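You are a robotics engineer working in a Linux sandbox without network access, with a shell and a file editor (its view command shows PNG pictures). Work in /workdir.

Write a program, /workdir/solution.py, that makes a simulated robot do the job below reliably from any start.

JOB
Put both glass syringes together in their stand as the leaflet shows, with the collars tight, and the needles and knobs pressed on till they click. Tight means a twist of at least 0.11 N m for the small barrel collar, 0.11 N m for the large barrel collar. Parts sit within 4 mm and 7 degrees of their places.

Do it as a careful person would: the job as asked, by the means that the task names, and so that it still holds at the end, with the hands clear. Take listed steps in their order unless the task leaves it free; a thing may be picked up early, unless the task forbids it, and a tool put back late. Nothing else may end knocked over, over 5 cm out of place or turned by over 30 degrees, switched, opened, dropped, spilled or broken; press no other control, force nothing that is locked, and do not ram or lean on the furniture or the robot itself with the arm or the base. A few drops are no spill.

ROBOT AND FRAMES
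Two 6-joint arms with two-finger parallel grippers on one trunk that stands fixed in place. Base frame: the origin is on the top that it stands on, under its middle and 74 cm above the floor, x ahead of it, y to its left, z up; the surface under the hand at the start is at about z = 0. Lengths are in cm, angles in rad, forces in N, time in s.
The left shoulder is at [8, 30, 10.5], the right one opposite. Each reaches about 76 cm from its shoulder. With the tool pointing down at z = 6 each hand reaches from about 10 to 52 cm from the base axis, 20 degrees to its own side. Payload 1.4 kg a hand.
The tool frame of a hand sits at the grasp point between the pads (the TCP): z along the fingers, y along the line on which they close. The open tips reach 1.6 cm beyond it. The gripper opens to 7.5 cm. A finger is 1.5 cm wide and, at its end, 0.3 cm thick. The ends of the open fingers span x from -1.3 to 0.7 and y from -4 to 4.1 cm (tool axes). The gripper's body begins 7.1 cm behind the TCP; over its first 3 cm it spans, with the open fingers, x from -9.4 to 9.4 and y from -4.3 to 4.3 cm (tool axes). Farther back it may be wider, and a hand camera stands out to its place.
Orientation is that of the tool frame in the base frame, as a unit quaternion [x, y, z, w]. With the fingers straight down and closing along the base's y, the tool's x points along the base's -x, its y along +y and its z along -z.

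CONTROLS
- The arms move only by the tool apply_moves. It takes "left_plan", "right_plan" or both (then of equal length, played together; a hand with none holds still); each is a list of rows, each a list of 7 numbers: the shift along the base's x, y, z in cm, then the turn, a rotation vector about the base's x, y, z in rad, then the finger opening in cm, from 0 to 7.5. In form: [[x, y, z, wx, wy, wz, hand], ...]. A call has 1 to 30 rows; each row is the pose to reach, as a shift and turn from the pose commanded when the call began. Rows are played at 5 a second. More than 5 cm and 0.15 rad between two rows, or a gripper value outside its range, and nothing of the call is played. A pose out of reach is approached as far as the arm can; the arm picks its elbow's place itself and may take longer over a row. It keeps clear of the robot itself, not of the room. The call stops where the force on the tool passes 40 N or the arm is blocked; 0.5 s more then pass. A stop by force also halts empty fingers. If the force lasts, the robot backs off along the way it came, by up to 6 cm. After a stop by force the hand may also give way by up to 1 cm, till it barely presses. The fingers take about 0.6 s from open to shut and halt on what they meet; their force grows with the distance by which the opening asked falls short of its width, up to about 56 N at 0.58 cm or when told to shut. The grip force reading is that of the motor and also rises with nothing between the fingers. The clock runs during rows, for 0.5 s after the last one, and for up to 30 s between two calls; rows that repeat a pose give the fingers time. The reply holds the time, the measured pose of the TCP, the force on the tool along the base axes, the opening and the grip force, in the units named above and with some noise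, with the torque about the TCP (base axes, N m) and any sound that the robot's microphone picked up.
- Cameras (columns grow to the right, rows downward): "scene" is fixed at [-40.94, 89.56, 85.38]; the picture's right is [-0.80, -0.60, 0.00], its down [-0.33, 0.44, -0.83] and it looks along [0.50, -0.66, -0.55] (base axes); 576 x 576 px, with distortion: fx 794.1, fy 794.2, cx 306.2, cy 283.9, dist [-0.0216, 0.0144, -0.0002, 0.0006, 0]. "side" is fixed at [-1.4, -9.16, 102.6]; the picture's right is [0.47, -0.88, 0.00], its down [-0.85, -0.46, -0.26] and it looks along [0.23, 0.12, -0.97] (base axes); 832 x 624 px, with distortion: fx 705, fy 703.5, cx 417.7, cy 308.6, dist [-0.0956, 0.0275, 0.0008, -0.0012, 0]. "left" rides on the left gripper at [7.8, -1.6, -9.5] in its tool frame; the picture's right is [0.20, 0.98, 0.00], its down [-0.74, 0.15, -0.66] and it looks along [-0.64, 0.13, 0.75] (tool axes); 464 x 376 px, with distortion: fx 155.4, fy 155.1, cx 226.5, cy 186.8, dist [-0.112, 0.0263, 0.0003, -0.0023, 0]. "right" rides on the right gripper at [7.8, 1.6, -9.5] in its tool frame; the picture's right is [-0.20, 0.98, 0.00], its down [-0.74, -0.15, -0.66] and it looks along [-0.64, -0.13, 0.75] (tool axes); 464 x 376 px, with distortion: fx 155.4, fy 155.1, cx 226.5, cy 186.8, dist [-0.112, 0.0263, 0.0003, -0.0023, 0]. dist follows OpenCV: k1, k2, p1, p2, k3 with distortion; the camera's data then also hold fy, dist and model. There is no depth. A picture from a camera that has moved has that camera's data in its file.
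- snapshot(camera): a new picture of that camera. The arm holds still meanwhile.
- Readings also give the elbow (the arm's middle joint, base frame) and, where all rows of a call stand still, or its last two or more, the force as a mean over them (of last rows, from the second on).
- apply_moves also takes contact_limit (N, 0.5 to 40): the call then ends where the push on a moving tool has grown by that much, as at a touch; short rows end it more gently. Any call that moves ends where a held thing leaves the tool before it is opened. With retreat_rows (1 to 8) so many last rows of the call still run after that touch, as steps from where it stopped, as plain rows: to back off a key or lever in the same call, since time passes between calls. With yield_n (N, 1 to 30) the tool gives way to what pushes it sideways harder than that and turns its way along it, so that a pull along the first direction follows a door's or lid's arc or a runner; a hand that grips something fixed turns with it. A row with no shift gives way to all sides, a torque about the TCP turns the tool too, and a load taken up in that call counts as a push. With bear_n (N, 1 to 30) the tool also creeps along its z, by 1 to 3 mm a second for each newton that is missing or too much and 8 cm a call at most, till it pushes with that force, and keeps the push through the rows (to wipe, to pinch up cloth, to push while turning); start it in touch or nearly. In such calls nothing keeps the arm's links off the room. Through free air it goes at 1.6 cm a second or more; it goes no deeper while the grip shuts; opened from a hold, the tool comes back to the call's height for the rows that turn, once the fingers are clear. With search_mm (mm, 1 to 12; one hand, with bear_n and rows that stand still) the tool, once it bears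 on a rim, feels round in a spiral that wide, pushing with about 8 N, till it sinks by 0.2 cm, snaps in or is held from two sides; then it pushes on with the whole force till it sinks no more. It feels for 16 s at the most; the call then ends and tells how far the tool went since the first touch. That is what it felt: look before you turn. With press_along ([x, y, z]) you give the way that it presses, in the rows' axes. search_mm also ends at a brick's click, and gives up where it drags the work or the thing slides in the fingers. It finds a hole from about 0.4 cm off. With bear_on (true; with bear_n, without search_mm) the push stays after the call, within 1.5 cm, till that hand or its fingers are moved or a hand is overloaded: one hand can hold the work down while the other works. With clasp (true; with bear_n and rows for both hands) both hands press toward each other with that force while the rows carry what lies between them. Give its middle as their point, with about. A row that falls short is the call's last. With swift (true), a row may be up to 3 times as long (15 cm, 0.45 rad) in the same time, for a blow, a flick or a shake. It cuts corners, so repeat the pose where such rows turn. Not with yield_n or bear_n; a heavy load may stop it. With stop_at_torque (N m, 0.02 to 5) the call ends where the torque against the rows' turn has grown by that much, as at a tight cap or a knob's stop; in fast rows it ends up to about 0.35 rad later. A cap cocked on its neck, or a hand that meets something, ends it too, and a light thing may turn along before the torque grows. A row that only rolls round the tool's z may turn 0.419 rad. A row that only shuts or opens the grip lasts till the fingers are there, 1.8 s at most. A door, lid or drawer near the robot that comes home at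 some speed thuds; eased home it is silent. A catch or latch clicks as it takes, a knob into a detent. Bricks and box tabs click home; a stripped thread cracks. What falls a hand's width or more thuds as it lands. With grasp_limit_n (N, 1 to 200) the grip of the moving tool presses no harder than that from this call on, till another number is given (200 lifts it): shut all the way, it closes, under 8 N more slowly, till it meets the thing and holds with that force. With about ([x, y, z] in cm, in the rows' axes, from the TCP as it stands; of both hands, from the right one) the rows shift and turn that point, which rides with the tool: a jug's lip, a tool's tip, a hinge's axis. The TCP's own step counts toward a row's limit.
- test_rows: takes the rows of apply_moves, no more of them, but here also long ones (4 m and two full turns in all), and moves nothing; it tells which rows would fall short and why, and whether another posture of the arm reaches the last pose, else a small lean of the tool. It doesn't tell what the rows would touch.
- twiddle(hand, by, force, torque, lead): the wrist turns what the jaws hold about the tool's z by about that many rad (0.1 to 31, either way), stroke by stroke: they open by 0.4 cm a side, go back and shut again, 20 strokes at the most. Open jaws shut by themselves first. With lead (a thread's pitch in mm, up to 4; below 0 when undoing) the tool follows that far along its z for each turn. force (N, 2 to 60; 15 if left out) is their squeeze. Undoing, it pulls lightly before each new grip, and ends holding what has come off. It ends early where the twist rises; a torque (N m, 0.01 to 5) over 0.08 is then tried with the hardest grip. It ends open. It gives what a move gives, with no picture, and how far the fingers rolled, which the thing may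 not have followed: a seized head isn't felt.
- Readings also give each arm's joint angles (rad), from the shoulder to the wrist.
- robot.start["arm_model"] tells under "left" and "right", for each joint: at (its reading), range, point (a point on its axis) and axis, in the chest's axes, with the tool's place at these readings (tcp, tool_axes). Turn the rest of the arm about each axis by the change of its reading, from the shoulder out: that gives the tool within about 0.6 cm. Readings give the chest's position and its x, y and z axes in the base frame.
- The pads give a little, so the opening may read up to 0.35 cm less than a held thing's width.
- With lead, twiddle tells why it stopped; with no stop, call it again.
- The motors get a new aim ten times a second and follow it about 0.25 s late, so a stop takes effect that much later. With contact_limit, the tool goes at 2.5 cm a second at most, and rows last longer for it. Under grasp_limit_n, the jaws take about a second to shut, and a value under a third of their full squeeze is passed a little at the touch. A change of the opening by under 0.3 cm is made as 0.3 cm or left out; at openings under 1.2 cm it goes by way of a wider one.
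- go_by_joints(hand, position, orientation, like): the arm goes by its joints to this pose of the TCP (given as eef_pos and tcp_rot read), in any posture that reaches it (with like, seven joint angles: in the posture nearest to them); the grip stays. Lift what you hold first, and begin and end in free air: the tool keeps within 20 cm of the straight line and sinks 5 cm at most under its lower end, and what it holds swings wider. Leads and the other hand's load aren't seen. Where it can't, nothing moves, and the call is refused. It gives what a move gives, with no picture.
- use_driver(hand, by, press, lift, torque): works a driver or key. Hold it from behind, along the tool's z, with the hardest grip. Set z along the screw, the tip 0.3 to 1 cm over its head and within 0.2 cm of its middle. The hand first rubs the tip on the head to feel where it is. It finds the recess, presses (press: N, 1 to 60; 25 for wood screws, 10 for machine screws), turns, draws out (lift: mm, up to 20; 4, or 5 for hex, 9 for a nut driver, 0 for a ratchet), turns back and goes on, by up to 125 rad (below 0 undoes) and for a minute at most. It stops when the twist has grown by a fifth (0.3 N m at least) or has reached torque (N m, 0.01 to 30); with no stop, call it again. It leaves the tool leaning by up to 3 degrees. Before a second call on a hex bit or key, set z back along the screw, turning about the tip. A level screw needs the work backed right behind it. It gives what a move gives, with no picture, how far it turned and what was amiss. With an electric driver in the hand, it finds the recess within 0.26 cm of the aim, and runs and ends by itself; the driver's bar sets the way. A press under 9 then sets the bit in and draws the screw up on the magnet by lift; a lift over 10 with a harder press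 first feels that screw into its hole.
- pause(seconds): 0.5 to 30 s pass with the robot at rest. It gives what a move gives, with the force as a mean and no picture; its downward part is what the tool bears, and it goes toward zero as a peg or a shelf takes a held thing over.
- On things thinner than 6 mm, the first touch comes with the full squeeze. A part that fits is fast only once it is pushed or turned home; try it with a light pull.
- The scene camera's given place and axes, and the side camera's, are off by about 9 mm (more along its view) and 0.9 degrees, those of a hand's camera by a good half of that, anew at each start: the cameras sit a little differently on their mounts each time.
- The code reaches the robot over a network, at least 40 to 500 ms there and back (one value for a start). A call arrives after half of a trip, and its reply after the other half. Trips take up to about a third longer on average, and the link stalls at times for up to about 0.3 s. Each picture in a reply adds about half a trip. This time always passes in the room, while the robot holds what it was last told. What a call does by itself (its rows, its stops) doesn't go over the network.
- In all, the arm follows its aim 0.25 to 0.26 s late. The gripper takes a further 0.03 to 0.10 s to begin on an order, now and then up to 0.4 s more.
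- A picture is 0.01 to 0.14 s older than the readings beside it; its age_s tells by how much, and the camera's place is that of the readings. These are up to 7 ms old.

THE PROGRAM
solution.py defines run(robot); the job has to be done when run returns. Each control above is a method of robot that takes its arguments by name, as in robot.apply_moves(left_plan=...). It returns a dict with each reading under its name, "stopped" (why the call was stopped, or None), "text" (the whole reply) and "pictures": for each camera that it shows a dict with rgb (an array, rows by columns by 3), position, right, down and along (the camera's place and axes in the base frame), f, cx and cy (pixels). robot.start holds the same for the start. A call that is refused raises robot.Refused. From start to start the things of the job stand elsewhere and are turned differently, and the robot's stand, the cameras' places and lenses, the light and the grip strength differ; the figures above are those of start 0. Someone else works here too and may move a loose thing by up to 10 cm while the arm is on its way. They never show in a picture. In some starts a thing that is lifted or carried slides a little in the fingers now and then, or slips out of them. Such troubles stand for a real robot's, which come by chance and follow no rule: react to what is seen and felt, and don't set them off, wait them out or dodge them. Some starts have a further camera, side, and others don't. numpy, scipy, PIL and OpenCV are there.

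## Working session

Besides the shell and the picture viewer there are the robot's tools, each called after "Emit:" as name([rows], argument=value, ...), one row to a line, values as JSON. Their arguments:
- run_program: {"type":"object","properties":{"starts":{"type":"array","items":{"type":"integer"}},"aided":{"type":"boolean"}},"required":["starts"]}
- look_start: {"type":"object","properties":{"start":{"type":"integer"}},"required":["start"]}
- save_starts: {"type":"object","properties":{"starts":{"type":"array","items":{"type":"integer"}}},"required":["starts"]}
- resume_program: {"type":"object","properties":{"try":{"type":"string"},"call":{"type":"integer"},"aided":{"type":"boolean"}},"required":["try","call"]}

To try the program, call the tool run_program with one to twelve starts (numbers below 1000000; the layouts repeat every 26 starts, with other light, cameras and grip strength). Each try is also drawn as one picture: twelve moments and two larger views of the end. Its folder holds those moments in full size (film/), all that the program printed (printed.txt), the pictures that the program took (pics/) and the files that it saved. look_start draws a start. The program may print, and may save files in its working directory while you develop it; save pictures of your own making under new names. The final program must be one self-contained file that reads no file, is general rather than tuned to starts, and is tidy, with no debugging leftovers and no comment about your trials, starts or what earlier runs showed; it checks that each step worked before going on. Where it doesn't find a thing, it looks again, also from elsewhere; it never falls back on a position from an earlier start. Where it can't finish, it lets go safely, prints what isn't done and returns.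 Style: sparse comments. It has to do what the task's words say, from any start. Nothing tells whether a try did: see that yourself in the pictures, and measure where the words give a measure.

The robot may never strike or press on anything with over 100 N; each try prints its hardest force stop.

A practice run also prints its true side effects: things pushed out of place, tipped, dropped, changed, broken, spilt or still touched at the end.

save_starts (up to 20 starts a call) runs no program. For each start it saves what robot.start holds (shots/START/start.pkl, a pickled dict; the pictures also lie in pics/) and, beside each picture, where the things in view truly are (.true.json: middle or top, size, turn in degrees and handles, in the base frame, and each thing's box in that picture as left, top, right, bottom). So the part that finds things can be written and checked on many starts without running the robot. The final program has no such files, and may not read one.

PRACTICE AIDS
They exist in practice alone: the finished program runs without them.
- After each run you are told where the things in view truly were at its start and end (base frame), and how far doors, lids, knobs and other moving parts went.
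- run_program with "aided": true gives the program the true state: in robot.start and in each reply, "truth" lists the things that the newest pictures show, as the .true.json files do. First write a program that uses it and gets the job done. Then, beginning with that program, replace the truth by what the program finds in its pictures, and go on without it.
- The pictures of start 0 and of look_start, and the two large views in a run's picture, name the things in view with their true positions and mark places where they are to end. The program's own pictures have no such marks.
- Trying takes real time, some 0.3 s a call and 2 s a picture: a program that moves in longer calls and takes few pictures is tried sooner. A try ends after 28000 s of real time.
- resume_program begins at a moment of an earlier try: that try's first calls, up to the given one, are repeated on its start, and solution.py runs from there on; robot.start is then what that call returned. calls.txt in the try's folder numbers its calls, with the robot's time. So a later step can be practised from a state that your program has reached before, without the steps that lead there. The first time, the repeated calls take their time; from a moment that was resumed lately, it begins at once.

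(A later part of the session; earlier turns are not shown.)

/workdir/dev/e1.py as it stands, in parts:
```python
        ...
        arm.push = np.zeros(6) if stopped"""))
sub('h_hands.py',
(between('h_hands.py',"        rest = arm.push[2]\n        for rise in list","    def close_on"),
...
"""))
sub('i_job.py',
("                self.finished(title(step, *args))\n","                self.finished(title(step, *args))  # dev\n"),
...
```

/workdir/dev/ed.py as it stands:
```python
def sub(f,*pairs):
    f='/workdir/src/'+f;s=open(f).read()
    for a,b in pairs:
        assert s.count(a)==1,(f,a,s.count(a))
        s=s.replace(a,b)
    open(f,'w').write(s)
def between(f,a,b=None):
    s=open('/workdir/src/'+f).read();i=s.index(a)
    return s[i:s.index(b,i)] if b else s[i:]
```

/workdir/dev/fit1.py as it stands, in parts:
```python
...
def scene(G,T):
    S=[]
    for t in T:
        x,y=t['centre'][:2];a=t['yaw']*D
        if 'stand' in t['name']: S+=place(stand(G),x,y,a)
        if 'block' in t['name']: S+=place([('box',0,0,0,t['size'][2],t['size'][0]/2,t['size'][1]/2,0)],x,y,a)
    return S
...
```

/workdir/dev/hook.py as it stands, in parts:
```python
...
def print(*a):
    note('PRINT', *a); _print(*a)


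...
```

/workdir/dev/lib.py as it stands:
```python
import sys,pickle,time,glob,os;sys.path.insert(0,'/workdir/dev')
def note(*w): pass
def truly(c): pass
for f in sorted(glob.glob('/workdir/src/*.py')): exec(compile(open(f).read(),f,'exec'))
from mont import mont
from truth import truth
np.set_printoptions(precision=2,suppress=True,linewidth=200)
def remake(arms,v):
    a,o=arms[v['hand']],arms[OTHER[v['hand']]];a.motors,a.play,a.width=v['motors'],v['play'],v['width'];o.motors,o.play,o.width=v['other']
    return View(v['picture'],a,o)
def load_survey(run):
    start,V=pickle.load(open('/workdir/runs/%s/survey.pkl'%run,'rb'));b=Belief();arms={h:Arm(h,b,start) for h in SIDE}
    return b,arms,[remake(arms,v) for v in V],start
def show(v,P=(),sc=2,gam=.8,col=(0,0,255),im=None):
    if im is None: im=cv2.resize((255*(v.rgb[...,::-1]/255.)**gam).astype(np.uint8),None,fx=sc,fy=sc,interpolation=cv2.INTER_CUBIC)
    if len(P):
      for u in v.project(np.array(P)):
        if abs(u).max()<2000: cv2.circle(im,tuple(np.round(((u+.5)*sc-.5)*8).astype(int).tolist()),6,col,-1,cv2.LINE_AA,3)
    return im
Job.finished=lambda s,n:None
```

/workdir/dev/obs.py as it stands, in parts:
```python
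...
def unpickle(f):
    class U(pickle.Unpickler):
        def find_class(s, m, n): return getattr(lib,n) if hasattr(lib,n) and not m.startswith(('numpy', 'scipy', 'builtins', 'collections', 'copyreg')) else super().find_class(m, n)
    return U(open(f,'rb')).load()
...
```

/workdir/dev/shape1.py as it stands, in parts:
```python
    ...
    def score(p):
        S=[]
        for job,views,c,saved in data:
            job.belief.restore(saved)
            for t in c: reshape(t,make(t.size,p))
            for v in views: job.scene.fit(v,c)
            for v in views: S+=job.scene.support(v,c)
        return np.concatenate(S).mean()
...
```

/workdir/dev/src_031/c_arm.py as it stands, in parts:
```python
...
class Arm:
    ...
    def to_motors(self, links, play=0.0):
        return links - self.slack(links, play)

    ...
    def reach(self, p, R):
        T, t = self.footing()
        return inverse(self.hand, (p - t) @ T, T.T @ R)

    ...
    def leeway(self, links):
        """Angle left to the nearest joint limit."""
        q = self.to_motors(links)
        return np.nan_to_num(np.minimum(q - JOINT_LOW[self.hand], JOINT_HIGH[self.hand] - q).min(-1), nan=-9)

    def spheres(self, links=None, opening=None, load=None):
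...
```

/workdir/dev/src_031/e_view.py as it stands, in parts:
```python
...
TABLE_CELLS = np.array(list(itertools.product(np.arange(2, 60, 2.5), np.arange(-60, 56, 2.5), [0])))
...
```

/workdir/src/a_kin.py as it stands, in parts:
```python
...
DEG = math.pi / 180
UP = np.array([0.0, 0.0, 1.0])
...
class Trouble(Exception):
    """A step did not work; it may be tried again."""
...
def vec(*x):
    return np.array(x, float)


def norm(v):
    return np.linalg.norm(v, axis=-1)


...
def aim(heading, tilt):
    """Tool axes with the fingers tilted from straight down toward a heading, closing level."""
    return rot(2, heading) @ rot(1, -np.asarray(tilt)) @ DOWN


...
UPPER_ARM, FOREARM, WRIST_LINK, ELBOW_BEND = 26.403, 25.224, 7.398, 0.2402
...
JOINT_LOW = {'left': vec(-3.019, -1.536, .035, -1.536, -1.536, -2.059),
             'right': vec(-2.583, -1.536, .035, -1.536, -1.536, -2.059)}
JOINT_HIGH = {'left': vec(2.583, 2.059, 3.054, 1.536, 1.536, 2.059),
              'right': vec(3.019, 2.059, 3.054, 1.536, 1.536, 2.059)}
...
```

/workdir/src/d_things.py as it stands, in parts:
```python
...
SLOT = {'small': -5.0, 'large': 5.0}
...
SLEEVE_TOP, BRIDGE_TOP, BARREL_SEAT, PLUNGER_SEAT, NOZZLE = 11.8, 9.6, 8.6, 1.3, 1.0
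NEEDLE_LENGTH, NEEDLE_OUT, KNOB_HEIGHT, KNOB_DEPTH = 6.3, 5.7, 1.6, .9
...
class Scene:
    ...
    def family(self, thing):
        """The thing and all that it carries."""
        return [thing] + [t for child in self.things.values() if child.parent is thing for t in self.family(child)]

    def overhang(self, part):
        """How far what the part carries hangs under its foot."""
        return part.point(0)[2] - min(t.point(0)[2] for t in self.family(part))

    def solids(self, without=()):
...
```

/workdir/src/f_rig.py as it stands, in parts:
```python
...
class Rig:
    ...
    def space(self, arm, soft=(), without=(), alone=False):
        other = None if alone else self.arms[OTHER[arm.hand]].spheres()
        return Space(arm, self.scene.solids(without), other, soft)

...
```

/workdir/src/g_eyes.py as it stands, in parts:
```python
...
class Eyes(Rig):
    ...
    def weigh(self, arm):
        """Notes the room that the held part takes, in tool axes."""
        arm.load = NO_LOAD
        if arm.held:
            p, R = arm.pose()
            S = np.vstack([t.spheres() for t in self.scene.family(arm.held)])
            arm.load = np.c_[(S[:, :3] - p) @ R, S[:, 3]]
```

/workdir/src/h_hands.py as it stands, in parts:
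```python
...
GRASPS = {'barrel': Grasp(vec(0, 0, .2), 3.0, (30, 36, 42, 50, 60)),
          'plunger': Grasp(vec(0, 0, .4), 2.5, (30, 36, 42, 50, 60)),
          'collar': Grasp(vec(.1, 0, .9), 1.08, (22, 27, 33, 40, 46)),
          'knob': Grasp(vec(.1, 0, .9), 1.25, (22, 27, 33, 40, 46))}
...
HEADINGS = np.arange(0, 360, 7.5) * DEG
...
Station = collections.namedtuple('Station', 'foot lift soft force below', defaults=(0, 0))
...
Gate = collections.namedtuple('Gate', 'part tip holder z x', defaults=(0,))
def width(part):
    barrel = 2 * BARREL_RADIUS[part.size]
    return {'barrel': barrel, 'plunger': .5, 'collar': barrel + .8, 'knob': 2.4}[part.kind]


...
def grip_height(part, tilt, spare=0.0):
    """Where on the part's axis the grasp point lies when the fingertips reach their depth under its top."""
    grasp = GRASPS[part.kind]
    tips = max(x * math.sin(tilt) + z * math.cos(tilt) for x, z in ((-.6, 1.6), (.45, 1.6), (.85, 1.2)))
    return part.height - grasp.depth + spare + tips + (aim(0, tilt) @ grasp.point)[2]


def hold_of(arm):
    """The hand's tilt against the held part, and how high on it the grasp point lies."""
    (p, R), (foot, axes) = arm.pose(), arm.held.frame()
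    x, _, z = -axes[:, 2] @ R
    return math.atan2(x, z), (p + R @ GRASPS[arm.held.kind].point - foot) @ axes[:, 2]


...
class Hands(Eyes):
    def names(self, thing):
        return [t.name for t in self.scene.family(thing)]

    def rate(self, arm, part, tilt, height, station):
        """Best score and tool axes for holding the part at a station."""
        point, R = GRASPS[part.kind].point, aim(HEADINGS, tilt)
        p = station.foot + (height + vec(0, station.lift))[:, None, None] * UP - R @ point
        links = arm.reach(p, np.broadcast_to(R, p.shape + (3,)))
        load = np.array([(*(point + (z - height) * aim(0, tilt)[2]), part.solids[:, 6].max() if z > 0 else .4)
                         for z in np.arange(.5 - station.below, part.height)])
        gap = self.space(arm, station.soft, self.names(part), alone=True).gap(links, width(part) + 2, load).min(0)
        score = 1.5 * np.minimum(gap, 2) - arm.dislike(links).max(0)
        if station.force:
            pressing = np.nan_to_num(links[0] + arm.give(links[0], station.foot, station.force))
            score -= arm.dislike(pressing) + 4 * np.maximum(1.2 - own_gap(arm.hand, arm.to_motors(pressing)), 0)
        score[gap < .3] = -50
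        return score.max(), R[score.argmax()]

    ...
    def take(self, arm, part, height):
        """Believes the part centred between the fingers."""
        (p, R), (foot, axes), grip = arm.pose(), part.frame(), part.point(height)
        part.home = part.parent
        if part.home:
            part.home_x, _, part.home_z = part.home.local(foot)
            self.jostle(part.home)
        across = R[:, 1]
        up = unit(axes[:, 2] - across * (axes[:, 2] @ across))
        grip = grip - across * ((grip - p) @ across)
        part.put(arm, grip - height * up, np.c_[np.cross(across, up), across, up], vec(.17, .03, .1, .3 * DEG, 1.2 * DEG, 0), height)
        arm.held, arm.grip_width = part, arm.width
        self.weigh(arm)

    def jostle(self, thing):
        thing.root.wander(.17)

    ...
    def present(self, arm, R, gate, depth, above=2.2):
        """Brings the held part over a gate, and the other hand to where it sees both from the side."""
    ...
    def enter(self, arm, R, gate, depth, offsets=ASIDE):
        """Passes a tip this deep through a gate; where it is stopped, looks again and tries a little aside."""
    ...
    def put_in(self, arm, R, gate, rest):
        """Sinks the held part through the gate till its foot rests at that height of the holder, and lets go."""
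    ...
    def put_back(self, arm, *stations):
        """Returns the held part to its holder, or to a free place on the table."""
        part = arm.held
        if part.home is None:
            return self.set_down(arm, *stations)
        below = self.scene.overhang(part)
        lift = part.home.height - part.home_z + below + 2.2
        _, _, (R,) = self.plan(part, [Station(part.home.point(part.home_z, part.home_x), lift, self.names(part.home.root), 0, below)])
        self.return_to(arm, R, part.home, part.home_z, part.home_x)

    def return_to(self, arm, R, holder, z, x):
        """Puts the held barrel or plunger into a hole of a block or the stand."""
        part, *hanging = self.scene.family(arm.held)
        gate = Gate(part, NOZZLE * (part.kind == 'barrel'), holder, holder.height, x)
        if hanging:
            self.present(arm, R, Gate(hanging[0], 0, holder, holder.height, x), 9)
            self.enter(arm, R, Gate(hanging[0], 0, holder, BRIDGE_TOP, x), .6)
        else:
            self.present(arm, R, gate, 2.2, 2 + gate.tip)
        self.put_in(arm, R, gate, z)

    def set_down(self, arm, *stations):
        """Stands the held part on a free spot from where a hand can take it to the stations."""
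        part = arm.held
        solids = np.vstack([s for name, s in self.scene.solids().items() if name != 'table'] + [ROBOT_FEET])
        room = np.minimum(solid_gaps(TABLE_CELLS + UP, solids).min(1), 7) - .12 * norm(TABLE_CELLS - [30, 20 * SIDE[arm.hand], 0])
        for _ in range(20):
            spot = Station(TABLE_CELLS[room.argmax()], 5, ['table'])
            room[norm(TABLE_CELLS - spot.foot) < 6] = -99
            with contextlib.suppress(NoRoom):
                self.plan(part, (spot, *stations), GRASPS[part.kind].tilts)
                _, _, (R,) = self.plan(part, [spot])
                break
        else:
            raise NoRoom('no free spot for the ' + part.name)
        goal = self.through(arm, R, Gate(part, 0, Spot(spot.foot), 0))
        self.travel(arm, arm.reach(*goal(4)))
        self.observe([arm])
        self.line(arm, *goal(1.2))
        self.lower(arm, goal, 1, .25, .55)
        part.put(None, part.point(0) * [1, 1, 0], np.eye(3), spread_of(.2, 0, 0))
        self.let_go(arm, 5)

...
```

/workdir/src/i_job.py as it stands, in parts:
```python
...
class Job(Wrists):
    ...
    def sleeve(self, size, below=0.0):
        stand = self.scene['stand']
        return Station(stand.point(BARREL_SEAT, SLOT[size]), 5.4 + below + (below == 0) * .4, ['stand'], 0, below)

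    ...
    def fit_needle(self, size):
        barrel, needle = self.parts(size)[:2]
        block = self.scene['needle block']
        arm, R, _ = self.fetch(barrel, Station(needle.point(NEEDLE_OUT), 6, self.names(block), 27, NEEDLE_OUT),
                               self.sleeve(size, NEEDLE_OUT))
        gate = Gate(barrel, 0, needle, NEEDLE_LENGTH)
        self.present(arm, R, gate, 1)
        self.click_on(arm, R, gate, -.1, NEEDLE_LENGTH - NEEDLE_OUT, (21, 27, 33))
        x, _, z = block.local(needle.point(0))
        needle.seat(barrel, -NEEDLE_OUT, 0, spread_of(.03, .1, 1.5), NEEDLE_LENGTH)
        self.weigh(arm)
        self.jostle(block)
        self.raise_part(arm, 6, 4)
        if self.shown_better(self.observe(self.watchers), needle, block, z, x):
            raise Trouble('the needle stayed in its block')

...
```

View /workdir/runs/033_start90/film.png

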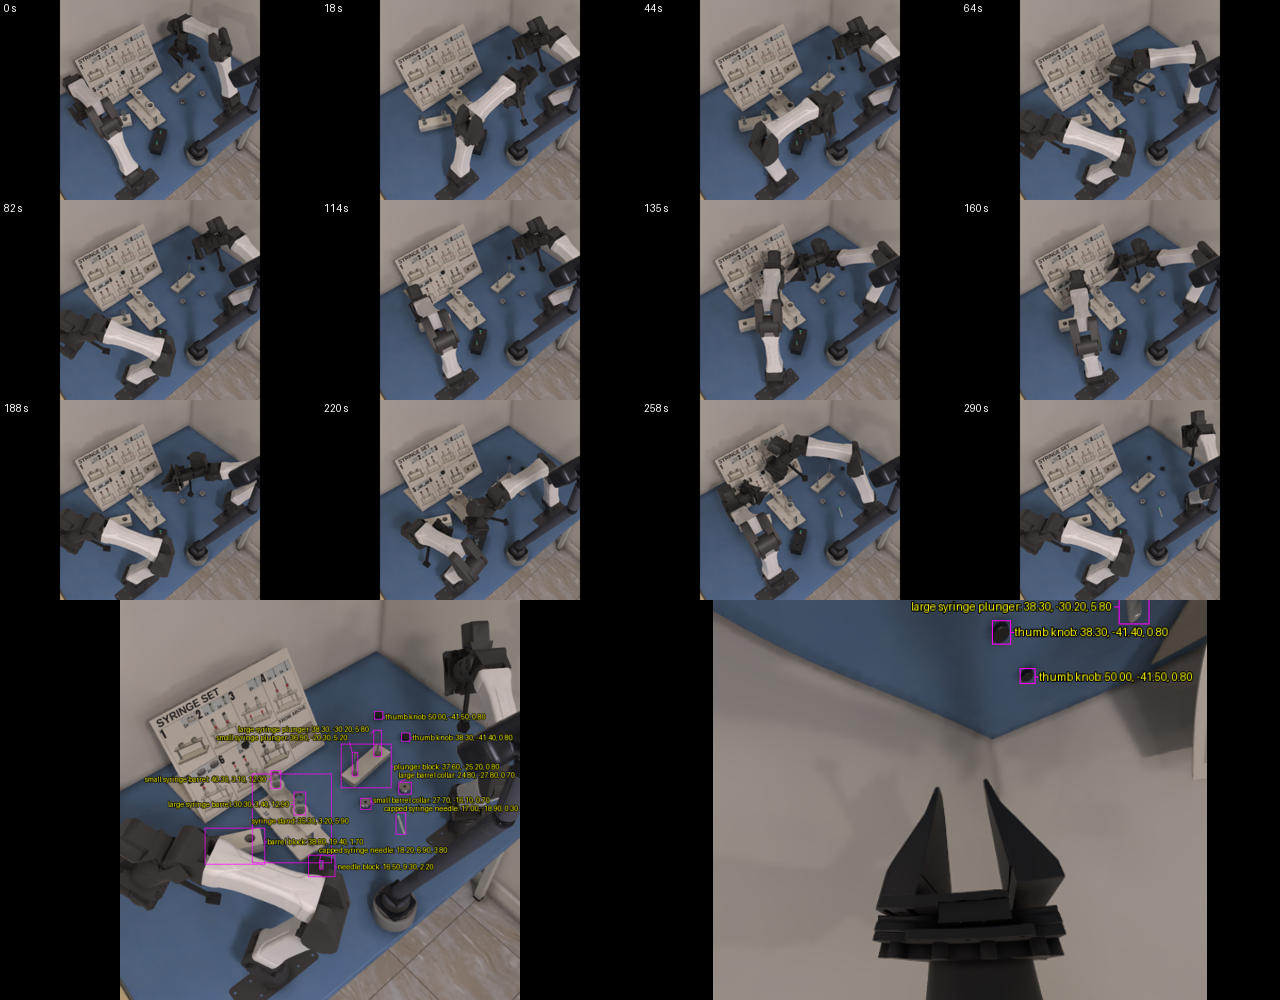

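```bash
cd /workdir/dev; cat obs.py | head -20; cat > t11.py <<'E'
from obs import *
for ck in ('ck0129','ck0183'):
    job,_=unpickle('/workdir/runs/033_start90/%s.pkl'%ck)
    barrel=job.scene['small barrel']; st=job.sleeve('small',NEEDLE_OUT); arm=job.arms['right']
    tilt,height=hold_of(arm) if arm.held else (36*DEG,grip_height(barrel,36*DEG))
    print(ck,tilt/DEG,height,st)
    point,R=GRASPS['barrel'].point,aim(HEADINGS,tilt)
    p=st.foot+(height+vec(0,st.lift))[:,None,None]*UP-R@point
    links=arm.reach(p,np.broadcast_to(R,p.shape+(3,)))
    load=np.array([(*(point+(z-height)*aim(0,tilt)[2]),barrel.solids[:,6].max() if z>0 else .4) for z in np.arange(.5-st.below,barrel.height)])
    gap=job.space(arm,st.soft,job.names(barrel),alone=True).gap(links,width(barrel)+2,load)
    for i in range(len(HEADINGS)):
        if np.isfinite(links[0,i]).all() and arm.leeway(links[0,i])>0: print('  %5.1f'%(HEADINGS[i]/DEG),gap[:,i],arm.leeway(links[:,i]),links[1,i])
E
OMP_NUM_THREADS=1 python3 t11.py
```

```text
# rebuilds saved observations of the older runs
from lib import *
import lib
def unpickle(f):
    class U(pickle.Unpickler):
        def find_class(s, m, n): return getattr(lib,n) if hasattr(lib,n) and not m.startswith(('numpy', 'scipy', 'builtins', 'collections', 'copyreg')) else super().find_class(m, n)
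    return U(open(f,'rb')).load()
def upgrade(job):
    for t in job.scene.things.values():
        t.oblong=t.opaque[0,6]==0
        for k,v in dict(home=None,home_x=0,home_z=0,screwed=0,fast=False).items():
            if not hasattr(t,k): setattr(t,k,v)
    return job
def old_obs(run,n,ckrun=None):
    job=upgrade(unpickle(sorted(glob.glob('/workdir/runs/%s/ck*.pkl'%(ckrun or run)))[0])[0]);o=pickle.load(open('/workdir/runs/%s/o%04d.pkl'%(run,n),'rb'))
    for h,a in job.arms.items(): a.motors,a.play,a.width=o['arms'][h];a.held=None
    job.belief.restore(o['prior'])
    for name,(par,turn,found) in o['things'].items():
        t=job.scene[name];t.turn,t.found=turn,found;t.parent=job.arms[par] if par in SIDE else par and job.scene[par]
        if par in SIDE: job.arms[par].held=t
ck0129 36.0 5.79712715565654 Station(foot=array([40.21,  2.91,  8.6 ]), lift=11.100000000000001, soft=['stand'], force=0, below=5.7)
    0.0 [ 0.41 -9.  ] [ 0.5 -9. ] [ 0.87   nan   nan   nan -0.46 -0.77]
    7.5 [ 0.25 -9.  ] [ 0.59 -9.  ] [ 0.85   nan   nan   nan -0.39 -0.63]
   15.0 [ 0.72 -9.  ] [ 0.66 -9.  ] [ 0.84   nan   nan   nan -0.32 -0.49]
   22.5 [ 1.63 -9.  ] [ 0.72 -9.  ] [ 0.82   nan   nan   nan -0.24 -0.36]
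   30.0 [2.78 8.43] [0.76 0.13] [ 0.8   0.65  0.46  1.43 -0.16 -0.23]
   37.5 [2.97 8.43] [0.78 0.18] [ 0.78  0.62  0.53  1.38 -0.07 -0.11]
   45.0 [3.   8.43] [0.79 0.19] [0.76 0.61 0.55 1.37 0.02 0.01]
   52.5 [3.   8.43] [0.78 0.17] [0.74 0.62 0.52 1.39 0.11 0.14]
   60.0 [3.   8.43] [0.75 0.11] [0.72 0.67 0.43 1.45 0.19 0.26]
   67.5 [ 3. -9.] [ 0.71 -9.  ] [0.71  nan  nan  nan 0.28 0.39]
   75.0 [ 3. -9.] [ 0.65 -9.  ] [0.69  nan  nan  nan 0.35 0.52]
   82.5 [ 3. -9.] [ 0.57 -9.  ] [0.67  nan  nan  nan 0.43 0.66]
   90.0 [ 3. -9.] [ 0.48 -9.  ] [0.66  nan  nan  nan 0.49 0.8 ]
   97.5 [ 3. -9.] [ 0.36 -9.  ] [0.65  nan  nan  nan 0.54 0.95]
  105.0 [ 3. -9.] [ 0.22 -9.  ] [0.64  nan  nan  nan 0.58 1.11]
  112.5 [ 3. -9.] [ 0.05 -9.  ] [0.64  nan  nan  nan 0.61 1.27]
  337.5 [ 3. -9.] [ 0.09 -9.  ] [ 0.89   nan   nan   nan -0.59 -1.23]
  345.0 [ 2.19 -9.  ] [ 0.25 -9.  ] [ 0.89   nan   nan   nan -0.56 -1.07]
  352.5 [ 1.13 -9.  ] [ 0.39 -9.  ] [ 0.88   nan   nan   nan -0.51 -0.91]
ck0183 34.48383258153477 5.713862780071072 Station(foot=array([40.3 ,  2.93,  8.6 ]), lift=11.100000000000001, soft=['stand'], force=0, below=5.7)
    0.0 [ 0.38 -9.  ] [ 0.46 -9.  ] [ 0.86   nan   nan   nan -0.43 -0.77]
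    7.5 [ 0.23 -9.  ] [ 0.55 -9.  ] [ 0.85   nan   nan   nan -0.37 -0.63]
   15.0 [ 0.71 -9.  ] [ 0.62 -9.  ] [ 0.83   nan   nan   nan -0.3  -0.49]
   22.5 [ 1.62 -9.  ] [ 0.68 -9.  ] [ 0.82   nan   nan   nan -0.23 -0.36]
   30.0 [ 2.77 -9.  ] [ 0.71 -9.  ] [ 0.8    nan   nan   nan -0.15 -0.23]
   37.5 [ 3. -9.] [ 0.74 -9.  ] [ 0.78   nan   nan   nan -0.06 -0.11]
   45.0 [ 3. -9.] [ 0.74 -9.  ] [0.76  nan  nan  nan 0.02 0.01]
   52.5 [ 3. -9.] [ 0.73 -9.  ] [0.74  nan  nan  nan 0.1  0.14]
   60.0 [ 3. -9.] [ 0.71 -9.  ] [0.73  nan  nan  nan 0.19 0.26]
   67.5 [ 3. -9.] [ 0.67 -9.  ] [0.71  nan  nan  nan 0.27 0.39]
   75.0 [ 3. -9.] [ 0.61 -9.  ] [0.69  nan  nan  nan 0.34 0.52]
   82.5 [ 3. -9.] [ 0.53 -9.  ] [0.68  nan  nan  nan 0.41 0.66]
   90.0 [ 3. -9.] [ 0.44 -9.  ] [0.67  nan  nan  nan 0.47 0.8 ]
   97.5 [ 3. -9.] [ 0.33 -9.  ] [0.66  nan  nan  nan 0.52 0.95]
  105.0 [ 3. -9.] [ 0.19 -9.  ] [0.65  nan  nan  nan 0.56 1.11]
  112.5 [-9. -9.] [ 0.02 -9.  ] [0.65  nan  nan  nan 0.59 1.27]
  337.5 [ 3. -9.] [ 0.07 -9.  ] [ 0.88   nan   nan   nan -0.56 -1.22]
  345.0 [ 2.14 -9.  ] [ 0.23 -9.  ] [ 0.88   nan   nan   nan -0.53 -1.06]
  352.5 [ 1.09 -9.  ] [ 0.35 -9.  ] [ 0.87   nan   nan   nan -0.49 -0.91]
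```

```bash
cd /workdir; grep -l "DONE" runs/*/log.txt | wc -l; grep -h -c "DONE fit knob (large)" runs/*/log.txt | sort | uniq -c; grep -E "left the tool|left the fingers|SLIP|thud|pop|crack" runs/0[1-3]*/log.txt | cut -c1-230; echo; grep -h PRINT runs/033*/log.txt | grep -v -E "done 1|\[\]" | cut -c1-150; grep -E "out of reach|stopped at|astray|looking for" runs/033*/log.txt | cut -c1-200
```

```text
46
     20 0
     33 1
runs/025_start30/log.txt:[384 444s]    !! stopped in row 4 (right hand): the held thing left the tool; the commanded pose is now the measured one None
runs/025_start30/log.txt:[384 444s] PRINT fit plunger (large): the part left the fingers
runs/025_start30/log.txt:[384 444s] PRINT Not finished: the part left the fingers
runs/029_start52/log.txt:[560 738s]    !! stopped in row 1 (left hand): the held thing left the tool; the commanded pose is now the measured one None
runs/029_start52/log.txt:[793 1116s]    SLIP? small knob rel [ 1.05 -0.77 -0.56] [ 0.89 -0.56 -0.23] tilt 85 centre [16.70 12.60 18.00] width 2.29
runs/029_start52/log.txt:[848 1167s]    SLIP? small knob rel [ 0.77 -0.55 -0.07] [ 0.82 -0.7   0.19] tilt 97 centre [16.70 12.60 19.70] width 2.29
runs/029_start52/log.txt:[883 1197s]    SLIP? small knob rel [ 0.8  -0.67  0.17] [ 0.9  -0.74 -0.11] tilt 143 centre [16.80 12.30 18.20] width 2.29
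runs/029_start61/log.txt:[888 1419s]    SLIP? large knob rel [ 1.47 -0.48 -1.04] [ 1.42 -0.49 -0.6 ] tilt 3 centre [41.70 9.10 20.10] width 2.27
runs/029_start71/log.txt:[313 386s]    SLIP? large barrel rel [ 0.11 -0.21 -3.11] [ 0.08 -0.2  -2.77] tilt 179 centre [27.90 14.40 11.00] width 2.27
runs/029_start71/log.txt:[349 420s]    SLIP? large barrel rel [ 0.09 -0.2  -3.09] [ 0.17 -0.26 -2.77] tilt 180 centre [27.90 14.40 11.00] width 2.27
runs/029_start71/log.txt:[380 451s]    SLIP? large barrel rel [ 0.1  -0.22 -3.2 ] [ 0.11 -0.3  -2.77] tilt 179 centre [28.00 14.20 11.00] width 2.27
runs/029_start71/log.txt:[409 480s]    SLIP? large barrel rel [ 0.01 -0.29 -3.12] [ 0.02 -0.35 -2.74] tilt 179 centre [27.90 14.20 11.00] width 2.27
runs/029_start71/log.txt:[488 556s]    SLIP? large barrel rel [ 0.08 -0.11 -2.97] [-0.05 -0.35 -3.11] tilt 177 centre [28.30 14.60 10.00] width 2.27
runs/029_start76/log.txt:[827 1267s]    SLIP? small knob rel [ 0.65  0.24 -0.76] [ 0.67  0.18 -0.29] tilt 1 centre [44.30 3.30 18.90] width 2.29
runs/031_start90/log.txt:[343 407s]    SLIP? small plunger rel [ 0.48 -0.24 -3.8 ] [ 0.5  -0.22 -4.74] tilt 0 centre [36.90 -20.20 5.70] width 0.45
runs/033_start61/log.txt:[838 1328s]    SLIP? large knob rel [ 1.01 -0.24 -1.52] [ 1.02 -0.23 -1.1 ] tilt 1 centre [41.70 9.00 20.20] width 2.27
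runs/033_start71/log.txt:[861 1123s]    SLIP? small knob rel [ 0.29  0.23 -1.38] [ 0.22  0.12 -1.06] tilt 2 centre [21.10 -2.30 19.00] width 2.30
runs/033_start90/log.txt:[186 247s]    !! None pop

[754 1033s] PRINT fit knob (small): the small knob is not where it was
[808 1289s] PRINT fit knob (large): a straight move is out of reach
[183 240s] PRINT seat barrel (small): no hand has room to move the small barrel
[183 240s] PRINT seat barrel (small): no hand has room to move the small barrel
[183 240s] PRINT seat barrel (small): no hand has room to move the small barrel
[183 240s] PRINT seat barrel (small): no hand has room to move the small barrel
[183 240s] PRINT seat barrel (small): no hand has room to move the small barrel
[183 240s] PRINT seat barrel (small): no hand has room to move the small barrel
[222 290s] PRINT [fit needle (large) fit plunger (small) fit plunger (large) place collar (small) place collar (large) tighten collar (small) tighten 
[222 290s] PRINT done 4 [fit needle (small)] calls 222 real 368
runs/033_start46/log.txt:[754 1033s] astray: small knob 0
runs/033_start46/log.txt:[754 1033s] astray: small knob 1
runs/033_start46/log.txt:[756 1036s] looking for [small knob]
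runs/033_start61/log.txt:[808 1289s] PRINT fit knob (large): a straight move is out of reach
```

```bash
cd /workdir; tail -12 runs/025_start30/log.txt | cut -c1-260; echo; sed -n '/plan large knob/,$p' runs/033_start61/log.txt | cut -c1-200 | head -50; ls runs | cut -c1-3 | uniq -c | tail -14 | tr '\n' ' '
```

```text
[360 421s]    lower 1.15/0.03(0;0.06) 1.68/0.00(1;0.09) 2.16/0.02(1;0.07) 2.55/0.13(1;0.06) 2.99/0.19(0;0.02) 3.62/0.06(2;0.01) 4.15/0.03(0;0.05) 4.52/0.16(1;0.02) 5.13/0.06(2;0.05) 5.64/0.05(2;0.08) 6.05/0.13(1;0.04) 6.10/0.58(3;0.11) 6.17/1.01(1;0.09)
[365 425s]    see right ssta 0.65/214 [-0. -0.1 0. ] | pblo 0.71/19 [-0.1 -0.2 0. ] | sbar 0.56/74 [0. -0.2 0. ] | splu 0.58/35 [0. -0.2 -0. ] | lbar 0.69/74 [-0. -0.1 0. ]
[365 425s] === DONE fit plunger (small)
[365 425s] plan large plunger right 2.74 [[36.00 7.50] [36.00 60.00]]
[368 429s]    see right ssta 0.72/78 [-0. -0.1 0. ] | pblo 0.83/164 [-0.1 -0.2 0. ] | lplu 0.66/82 [-0.1 -0.3 -0. ]
[370 430s]    see right ssta 0.71/71 [-0. -0.2 0. ] | pblo 0.83/167 [-0.1 -0.2 0. ] | lplu 0.66/86 [-0.1 -0.3 -0. ]
[379 438s]    glide miss [ 0.02 -0.03 -0.18] [ 0.02  0.4  -0.06]
[381 441s]    width 0.46
[384 444s]    !! stopped in row 4 (right hand): the held thing left the tool; the commanded pose is now the measured one None
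[384 444s] PRINT fit plunger (large): the part left the fingers
[384 444s] PRINT Not finished: the part left the fingers
[384 444s] PRINT done 6 [fit plunger (small)] calls 384 real 503

[793 1262s] plan large knob left 0.66 [[46.00 -67.50] [46.00 -30.00]]
[797 1274s]    see left pblo 0.79/85 [-0.5 -0.  0. ] | lkno 0.71/55 [-0.6 0.1 0. ]
[799 1276s]    see left pblo 0.71/106 [-0.6 -0.  0. ] | lkno 0.73/63 [-0.6 0.1 0. ]
[806 1285s]    glide miss [ 0.    0.02 -0.06] [-0.05  0.29 -0.19] lag [-0.02  0.16  0.1 ]
[808 1289s]    width 2.27
[808 1289s] PRINT fit knob (large): a straight move is out of reach
[811 1292s] plan large knob left 2.98 [[46.21 -30.00]]
[813 1297s]    held [6.48 3.94 2.90 -4.25 -2.99 1.55]
[813 1297s]    see left ssta 0.61/160 [-0.6 0.1 0. ] | splu 0.55/10 [-0.6 0.2 -0. ] | scol 0.56/36 [-0.6 0.1 -0. ] | skno 0.59/58 [-0.6 0.2 -0. ] | lbar 0.68/38 [-0.6 0.2 0. ] | lplu 0.59/44 [-0.6 0.2
[814 1302s]    watchers 2
[816 1302s]    held [12.55 9.09 -14.81 -11.98 -17.46 7.33]
[816 1302s]    see right scol 0.65/26 [-0.6 0.2 -0. ] | skno 0.76/29 [-0.6 0.2 -0. ] | lbar 0.82/11 [-0.6 0.2 0. ] | lplu 0.77/19 [-0.6 0.2 -0.1] | lcol 0.74/46 [-0.6 0.2 -0. ] | lkno 0.67/31 [-0.7 0.
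[816 1302s]    see left ssta 0.61/160 [-0.6 0.1 0. ] | splu 0.56/10 [-0.6 0.2 -0. ] | scol 0.55/36 [-0.6 0.2 -0. ] | skno 0.61/56 [-0.6 0.2 -0. ] | lbar 0.68/38 [-0.6 0.2 0. ] | lplu 0.51/44 [-0.6 0.2
[817 1304s]    glide miss [-0.1  -0.07 -0.06] [ 0.12 -0.07 -0.08] lag [0.09 0.07 0.07]
[819 1304s]    held [15.24 11.64 -7.14 -7.65 -6.67 10.30]
[819 1304s]    see right scol 0.64/25 [-0.6 0.1 -0. ] | skno 0.79/29 [-0.6 0.2 -0. ] | lbar 0.82/11 [-0.6 0.2 0. ] | lplu 0.77/20 [-0.6 0.2 -0.1] | lcol 0.76/46 [-0.6 0.2 -0. ] | lkno 0.74/31 [-0.6 0.
[819 1304s]    see left ssta 0.59/157 [-0.6 0.1 0. ] | splu 0.59/12 [-0.6 0.2 -0. ] | scol 0.62/40 [-0.6 0.1 -0. ] | skno 0.59/66 [-0.6 0.2 -0. ] | lbar 0.62/43 [-0.6 0.2 0. ] | lplu 0.59/46 [-0.6 0.2
[821 1308s]    glide miss [ 0.01  0.01 -0.07] [ 0.25 -0.1   0.15] lag [0.02 0.2  0.  ]
[827 1314s]    lower -0.20/0.09(-0;0.03) 0.02/0.07(2;0.04) 0.23/0.07(-0;0.03) 0.32/0.19(1;0.03) 0.49/0.22(-1;0.05) 0.66/0.21(0;0.03)
[830 1317s]    lower 0.69/0.18(-1;0.08) 0.72/0.36(-1;0.06) 0.73/0.55(-0;0.03)
[832 1320s]      press 3: 0.66 (3; 0.10; 0.2)
[833 1321s]      press 6: 0.63 (5; 0.20; 0.5)
[834 1323s]      press 9: 0.61 (6; 0.22; 0.5)
[835 1324s]      press 12: 0.62 (10; 0.21; 0.4)
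[836 1326s]      press 15: 0.63 (15; 0.20; 0.3)
[837 1327s]      press 18: 0.74 (16; 0.23; 0.2)
[838 1328s]    SLIP? large knob rel [ 1.01 -0.24 -1.52] [ 1.02 -0.23 -1.1 ] tilt 1 centre [41.70 9.00 20.20] width 2.27
[838 1328s]      press 21: 1.16 (20; 0.24; 0.3)
[839 1330s]    !! None snap
[839 1330s]      press 24: 1.26 (21; 0.23; 0.6)
[840 1332s]      press 12: 0.78 (14; 0.14; 1.8)
[841 1335s]      press 0: 0.88 (-4; 0.07; 0.5)
[845 1339s]    see left ssta 0.63/117 [-0.6 0.2 0. ] | scol 0.60/18 [-0.6 0.2 -0. ] | skno 0.68/52 [-0.6 0.3 -0. ] | lbar 0.68/34 [-0.6 0.1 0. ] | lplu 0.58/30 [-0.5 0.1 -0.1] | lcol 0.66/66 [-0.6 0.1
[845 1339s] === DONE fit knob (large)
[847 1342s]    see left ssta 0.62/207 [-0.6 0.1 0. ] | sbar 0.73/14 [-0.7 0.1 0.1] | splu 0.52/18 [-0.6 0.2 -0. ] | scol 0.68/69 [-0.6 0.1 -0. ] | skno 0.76/76 [-0.6 0.2 -0. ] | lbar 0.67/36 [-0.6 0.1
[847 1342s] === DONE check (small)
[849 1345s]    see left ssta 0.68/117 [-0.6 0.1 0. ] | skno 0.76/51 [-0.6 0.2 -0.1] | lbar 0.71/24 [-0.6 0.1 0. ] | lplu 0.62/32 [-0.5 0.1 -0.1] | lcol 0.69/83 [-0.6 0.1 -0. ] | lkno 0.69/83 [-0.5 0.1
[849 1345s] === DONE check (large)
[851 1353s] PRINT []
[851 1353s] PRINT done 17 [check (large)] calls 851 real 1900
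      3 020       1 021       1 022       1 023       1 024       4 025       1 026       1 027       2 028      12 029       1 030      12 031       1 032      12 033 
```

View /workdir/runs/025_start30/film.png

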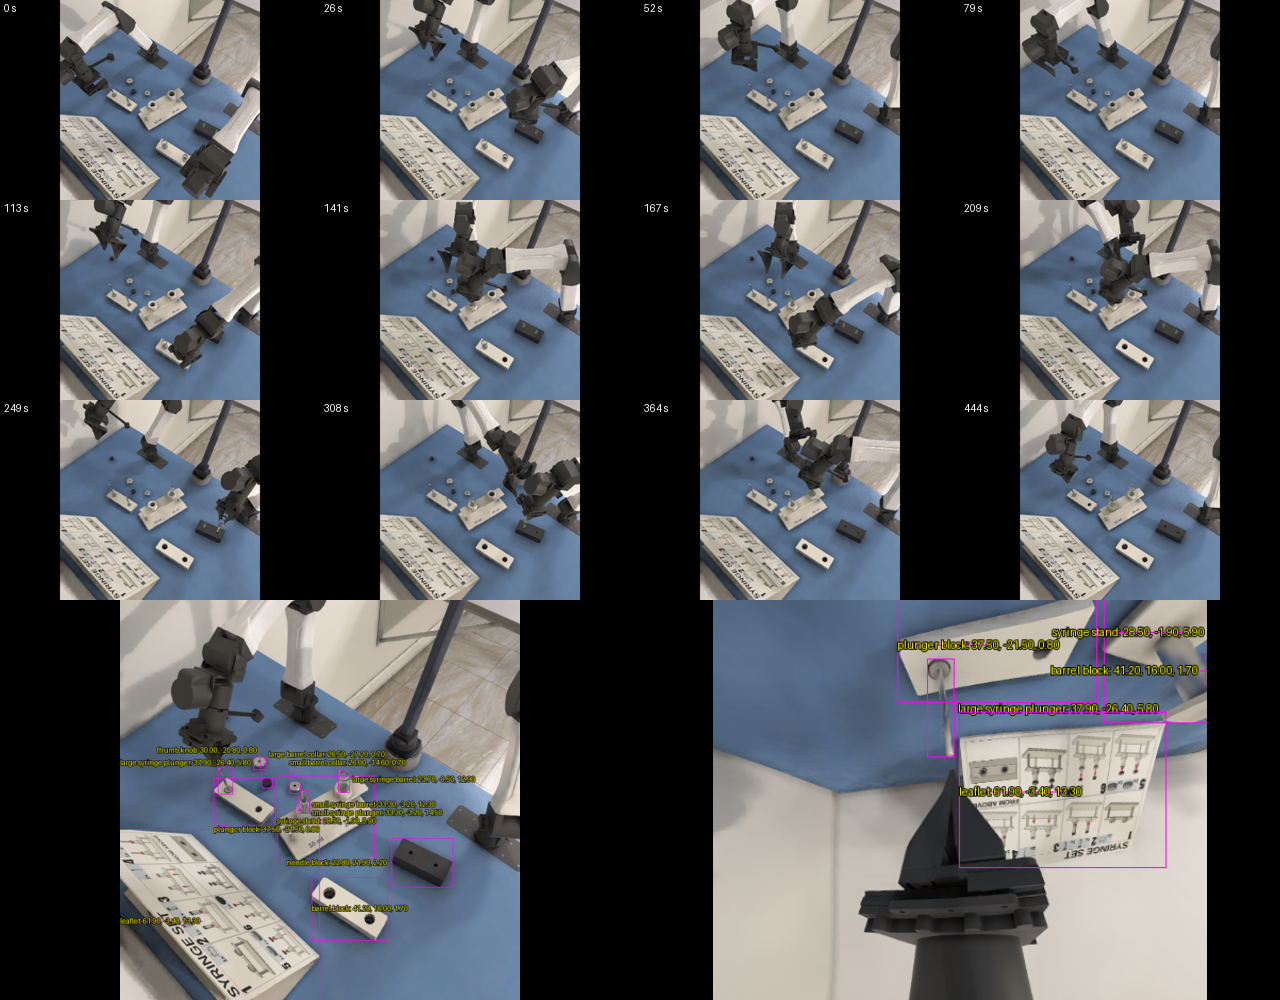

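```bash
cd /workdir/dev; cat > e3.py <<'E'
from ed import *
sub('c_arm.py',
('''        """Angle left to the nearest joint limit."""
        q = self.to_motors(links)
        return np.nan_to_num(np.minimum(q - JOINT_LOW[self.hand], JOINT_HIGH[self.hand] - q).min(-1), nan=-9)
''','''        """Angle left to the nearest joint limit; the reach that is left counts as 0.04 a cm."""
        q = self.to_motors(links)
        limits = np.minimum(q - JOINT_LOW[self.hand], JOINT_HIGH[self.hand] - q).min(-1)
        return np.nan_to_num(np.minimum(limits, 2 - 2 * np.cos((q[..., 2] - ELBOW_BEND) / 2)), nan=-9)
'''))
sub('h_hands.py',
('''        gap = self.space(arm, station.soft, self.names(part), alone=True).gap(links, width(part) + 2, load).min(0)
''','''        leeway, room = (.01, 0) if part.parent is arm else (.06, .3)
        gap = self.space(arm, station.soft, self.names(part), alone=True).gap(links, width(part) + 2, load, leeway).min(0)
'''),
("        score[gap < .3] = -50\n","        score[gap < room] = -50\n"),
(between('h_hands.py',"        part, *hanging = self.scene.family(arm.held)","    def set_down"),
'''        part, *hanging = self.scene.family(arm.held)
        gate = Gate(part, NOZZLE * (part.kind == 'barrel'), holder, holder.height, x)
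        if not hanging:
            self.present(arm, R, gate, 2.2, 2 + gate.tip)
        elif holder.kind == 'block':
            gate = gate._replace(tip=-NEEDLE_OUT)
            self.present(arm, R, gate, 3.8)
        else:
            self.present(arm, R, Gate(hanging[0], 0, holder, holder.height, x), 9)
            self.enter(arm, R, Gate(hanging[0], 0, holder, BRIDGE_TOP, x), .6)
            part.home, part.home_x, part.home_z = holder, x, z
        self.put_in(arm, R, gate, z)

'''),
('''        part = arm.held
        solids = np.vstack''','''        part, below = arm.held, self.scene.overhang(arm.held)
        solids = np.vstack'''),
("Station(TABLE_CELLS[room.argmax()], 5, ['table'])","Station(TABLE_CELLS[room.argmax()] + below * UP, 5, ['table'], 0, below)"),
("room[norm(TABLE_CELLS - spot.foot) < 6] = -99","room[norm(TABLE_CELLS - TABLE_CELLS[room.argmax()]) < 6] = -99"),
)
sub('i_job.py',
('''        self.weigh(arm)
        self.jostle(block)
''','''        barrel.home, barrel.home_x, barrel.home_z = block, x, z + NEEDLE_OUT
        self.weigh(arm)
        self.jostle(block)
'''),
('''            raise Trouble('the needle stayed in its block')''','''            barrel.home, barrel.home_x, barrel.home_z = self.scene['stand'], SLOT[size], BARREL_SEAT
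            raise Trouble('the needle stayed in its block')'''))
E
python3 e3.py; export OMP_NUM_THREADS=1; (python3 dry.py 0 1 2 3 4 5 6 7 8 9 10 11 12 > /tmp/d1.txt 2>&1 &  python3 dry.py 13 14 15 16 17 18 19 20 21 22 23 24 25 > /tmp/d2.txt 2>&1; wait); cat /tmp/d1.txt /tmp/d2.txt | cut -c1-250
```

```text
0 [] calls 427 rows 1431 10s | l2.98 l2.99 l1.38 l2.59 l1.01 l2.50 l2.73 r2.25 l2.59 l2.23 Sr12.57[,43.,322.5,277.5], Sr12.99[,35.,300.,240.], l2.21 r2.07 | []
1 [] calls 425 rows 1298 9s | r2.49 r2.61 r1.54 r2.25 r1.67 r2.90 r2.58 r2.72 r2.40 r2.73 Sl12.50[35.,75.,0.], Sl14.39[35.,75.,0.], r2.47 r2.63 | []
2 [] calls 428 rows 1365 10s | l2.98 l2.94 r1.66 r2.98 r1.60 r2.50 r2.93 r2.51 r2.80 r1.95 Sl11.95[35.,97.5,22.5], Sl13.85[,43.,105.,30.], r2.71 r2.36 | []
3 [] calls 424 rows 1299 8s | r2.90 r2.99 r1.68 r2.97 r1.68 r2.89 r2.83 r2.74 r2.68 r2.74 Sl12.84[,35.,420.,345.], Sl14.51[,35.,420.,345.], r2.72 r2.36 | []
4 [] calls 431 rows 1354 10s | l2.99 l2.99 l0.94 l2.61 l1.56 l2.87 r2.74 r2.74 r2.75 r2.65 Sl11.98[,51.,105.,60.], Sr13.88[,35.,337.5,262.5], r2.64 r2.65 | []
5 [] calls 448 rows 1459 9s | r2.99 r2.99 r1.63 r2.74 r1.62 r2.72 r2.73 r2.71 r2.56 r2.38 r2.59 r3.00 r2.59 Sl12.21[35.,90.,15.], Sl14.34[,35.,427.5,352.5], r2.49 r2.42 | []
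6 [] calls 435 rows 1470 9s | l2.98 l2.99 l1.57 l2.38 l1.61 l2.66 l2.56 l2.40 l2.36 l2.57 Sr11.30[,27.,367.5,307.5], Sr14.36[,35.,352.5,277.5], l2.11 r2.03 | []
7 [] calls 429 rows 1451 11s | l2.98 l2.98 l1.57 l2.98 l1.68 l2.91 r2.99 r2.52 r2.83 l2.52 Sl11.69[,43.,105.,60.], Sr14.28[,35.,345.,270.], r2.61 r2.48 | []
8 [] calls 432 rows 1371 9s | l2.99 l2.98 l1.34 l2.39 l1.62 l2.89 l2.58 r2.37 l2.49 l2.21 Sr11.90[,35.,345.,270.], Sr14.36[,35.,345.,270.], r2.05 r2.27 | []
9 [] calls 451 rows 1454 8s | l2.99 l2.99 l1.42 l2.99 l1.07 l2.67 l2.76 l2.23 l2.78 l2.40 Sr12.93[,27.,375.,300.], Sr13.99[,35.,367.5,292.5], r3.00 l2.47 r2.98 l2.47 l2.29 | []
10 [] calls 433 rows 1400 8s | l2.99 l2.99 l1.68 l2.98 l1.62 l2.65 l2.72 l2.08 l2.81 l2.65 Sr12.55[,27.,375.,307.5], Sr14.31[,35.,360.,285.], l2.58 r0.62 | []
11 [] calls 433 rows 1408 9s | l2.97 l2.99 l1.46 l2.91 l1.47 l2.63 l2.22 r2.11 l2.78 l2.62 Sr12.21[,27.,360.,285.], Sr14.35[,35.,352.5,277.5], l2.71 r1.83 | []
12 [] calls 432 rows 1416 8s | l2.92 l2.97 r1.08 r2.50 l1.64 l2.81 l2.24 r2.38 l2.28 r2.25 Sr11.58[,51.,337.5,262.5], Sr14.40[,35.,352.5,277.5], r1.96 r2.27 | []
13 [] calls 430 rows 1311 9s | l2.99 l2.99 l1.49 l3.00 l1.55 l2.17 r2.98 r2.40 r2.77 r2.42 Sr11.89[,43.,292.5,247.5], Sr14.20[,43.,345.,270.], r2.45 r2.30 | []
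14 [] calls 432 rows 1386 8s | l2.63 l2.98 r0.92 r2.98 l1.61 l2.57 r2.23 r2.34 r2.24 r2.35 Sr10.88[,51.,337.5,262.5], Sr14.40[,35.,345.,270.], r1.76 l2.48 | []
15 [] calls 436 rows 1430 8s | l2.99 l3.00 l1.68 l3.00 l1.66 l2.85 l2.34 l1.99 l2.73 l2.74 Sr11.97[,27.,360.,285.], Sr14.20[,35.,367.5,292.5], r1.98 l2.62 | []
16 [] calls 433 rows 1431 16s | l2.98 l2.98 l1.52 l2.99 l1.57 l2.85 r2.48 r2.73 l2.69 r2.62 Sr12.45[,43.,307.5,262.5], Sr14.07[,35.,322.5,247.5], l2.24 r2.66 | []
17 [] calls 450 rows 1549 10s | l2.99 l2.40 l1.38 l2.58 r1.34 r2.49 r2.46 r2.26 l2.23 r1.97 Sr12.22[,35.,345.,270.], Sl13.16[43.,75.,0.], r0.63 l2.48 r2.68 l2.48 r2.15 | []
18 [] calls 435 rows 1454 12s | l2.98 l2.98 l1.48 l2.98 l1.54 l2.23 l2.11 r2.24 l2.73 l2.31 Sr12.02[,27.,360.,292.5], Sr14.21[,35.,352.5,277.5], l1.16 l2.36 | []
19 [] calls 469 rows 1602 11s | l2.97 r2.85 l1.58 l2.98 r1.21 r3.00 r2.99 r2.74 r2.80 r2.13 r2.73 r2.82 r2.73 Sl12.19[,35.,105.,60.], Sl13.89[35.,82.5,7.5], r0.66 r2.73 r2.70 r2.73 r2.52 | []
20 [] calls 430 rows 1374 11s | r2.66 r2.93 r1.70 r3.00 r1.65 r2.86 r2.99 r2.73 r2.66 r2.73 Sl11.12[51.,82.5,45.,], Sl14.40[35.,82.5,7.5], r2.75 r2.62 | []
21 [] calls 452 rows 1445 11s | l2.98 l2.98 l1.47 l3.00 l1.46 l2.60 l2.99 l2.54 l2.84 l2.21 Sr12.52[,35.,352.5,277.5], Sr14.12[,35.,367.5,292.5], l2.61 r2.99 l2.21 r2.98 l2.21 | []
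22 [] calls 433 rows 1456 12s | l2.98 l2.98 l1.45 l2.63 l1.41 l2.53 l2.73 l2.48 l2.62 l2.56 Sr12.41[,27.,367.5,292.5], Sr13.30[,27.,382.5,307.5], l1.35 l2.47 | []
23 [] calls 433 rows 1449 10s | l2.98 l2.98 l1.51 l2.98 l1.64 l2.87 r2.77 r2.22 l2.74 l2.73 Sr11.30[,35.,352.5,277.5], Sr13.37[,35.,352.5,277.5], l2.54 l2.55 | []
24 [] calls 433 rows 1467 8s | l2.71 l2.99 l0.73 l2.65 l1.58 l2.32 l2.12 r2.26 l1.75 r2.24 Sr11.53[,51.,345.,270.], Sr14.30[,35.,352.5,277.5], l2.07 r2.20 | []
25 [] calls 435 rows 1408 9s | l3.00 l2.98 l1.33 l2.43 l1.55 l2.88 l2.47 r2.38 l2.42 l2.73 Sr11.85[,35.,345.,277.5], Sr14.35[,35.,345.,270.], l2.39 l2.33 | []
```

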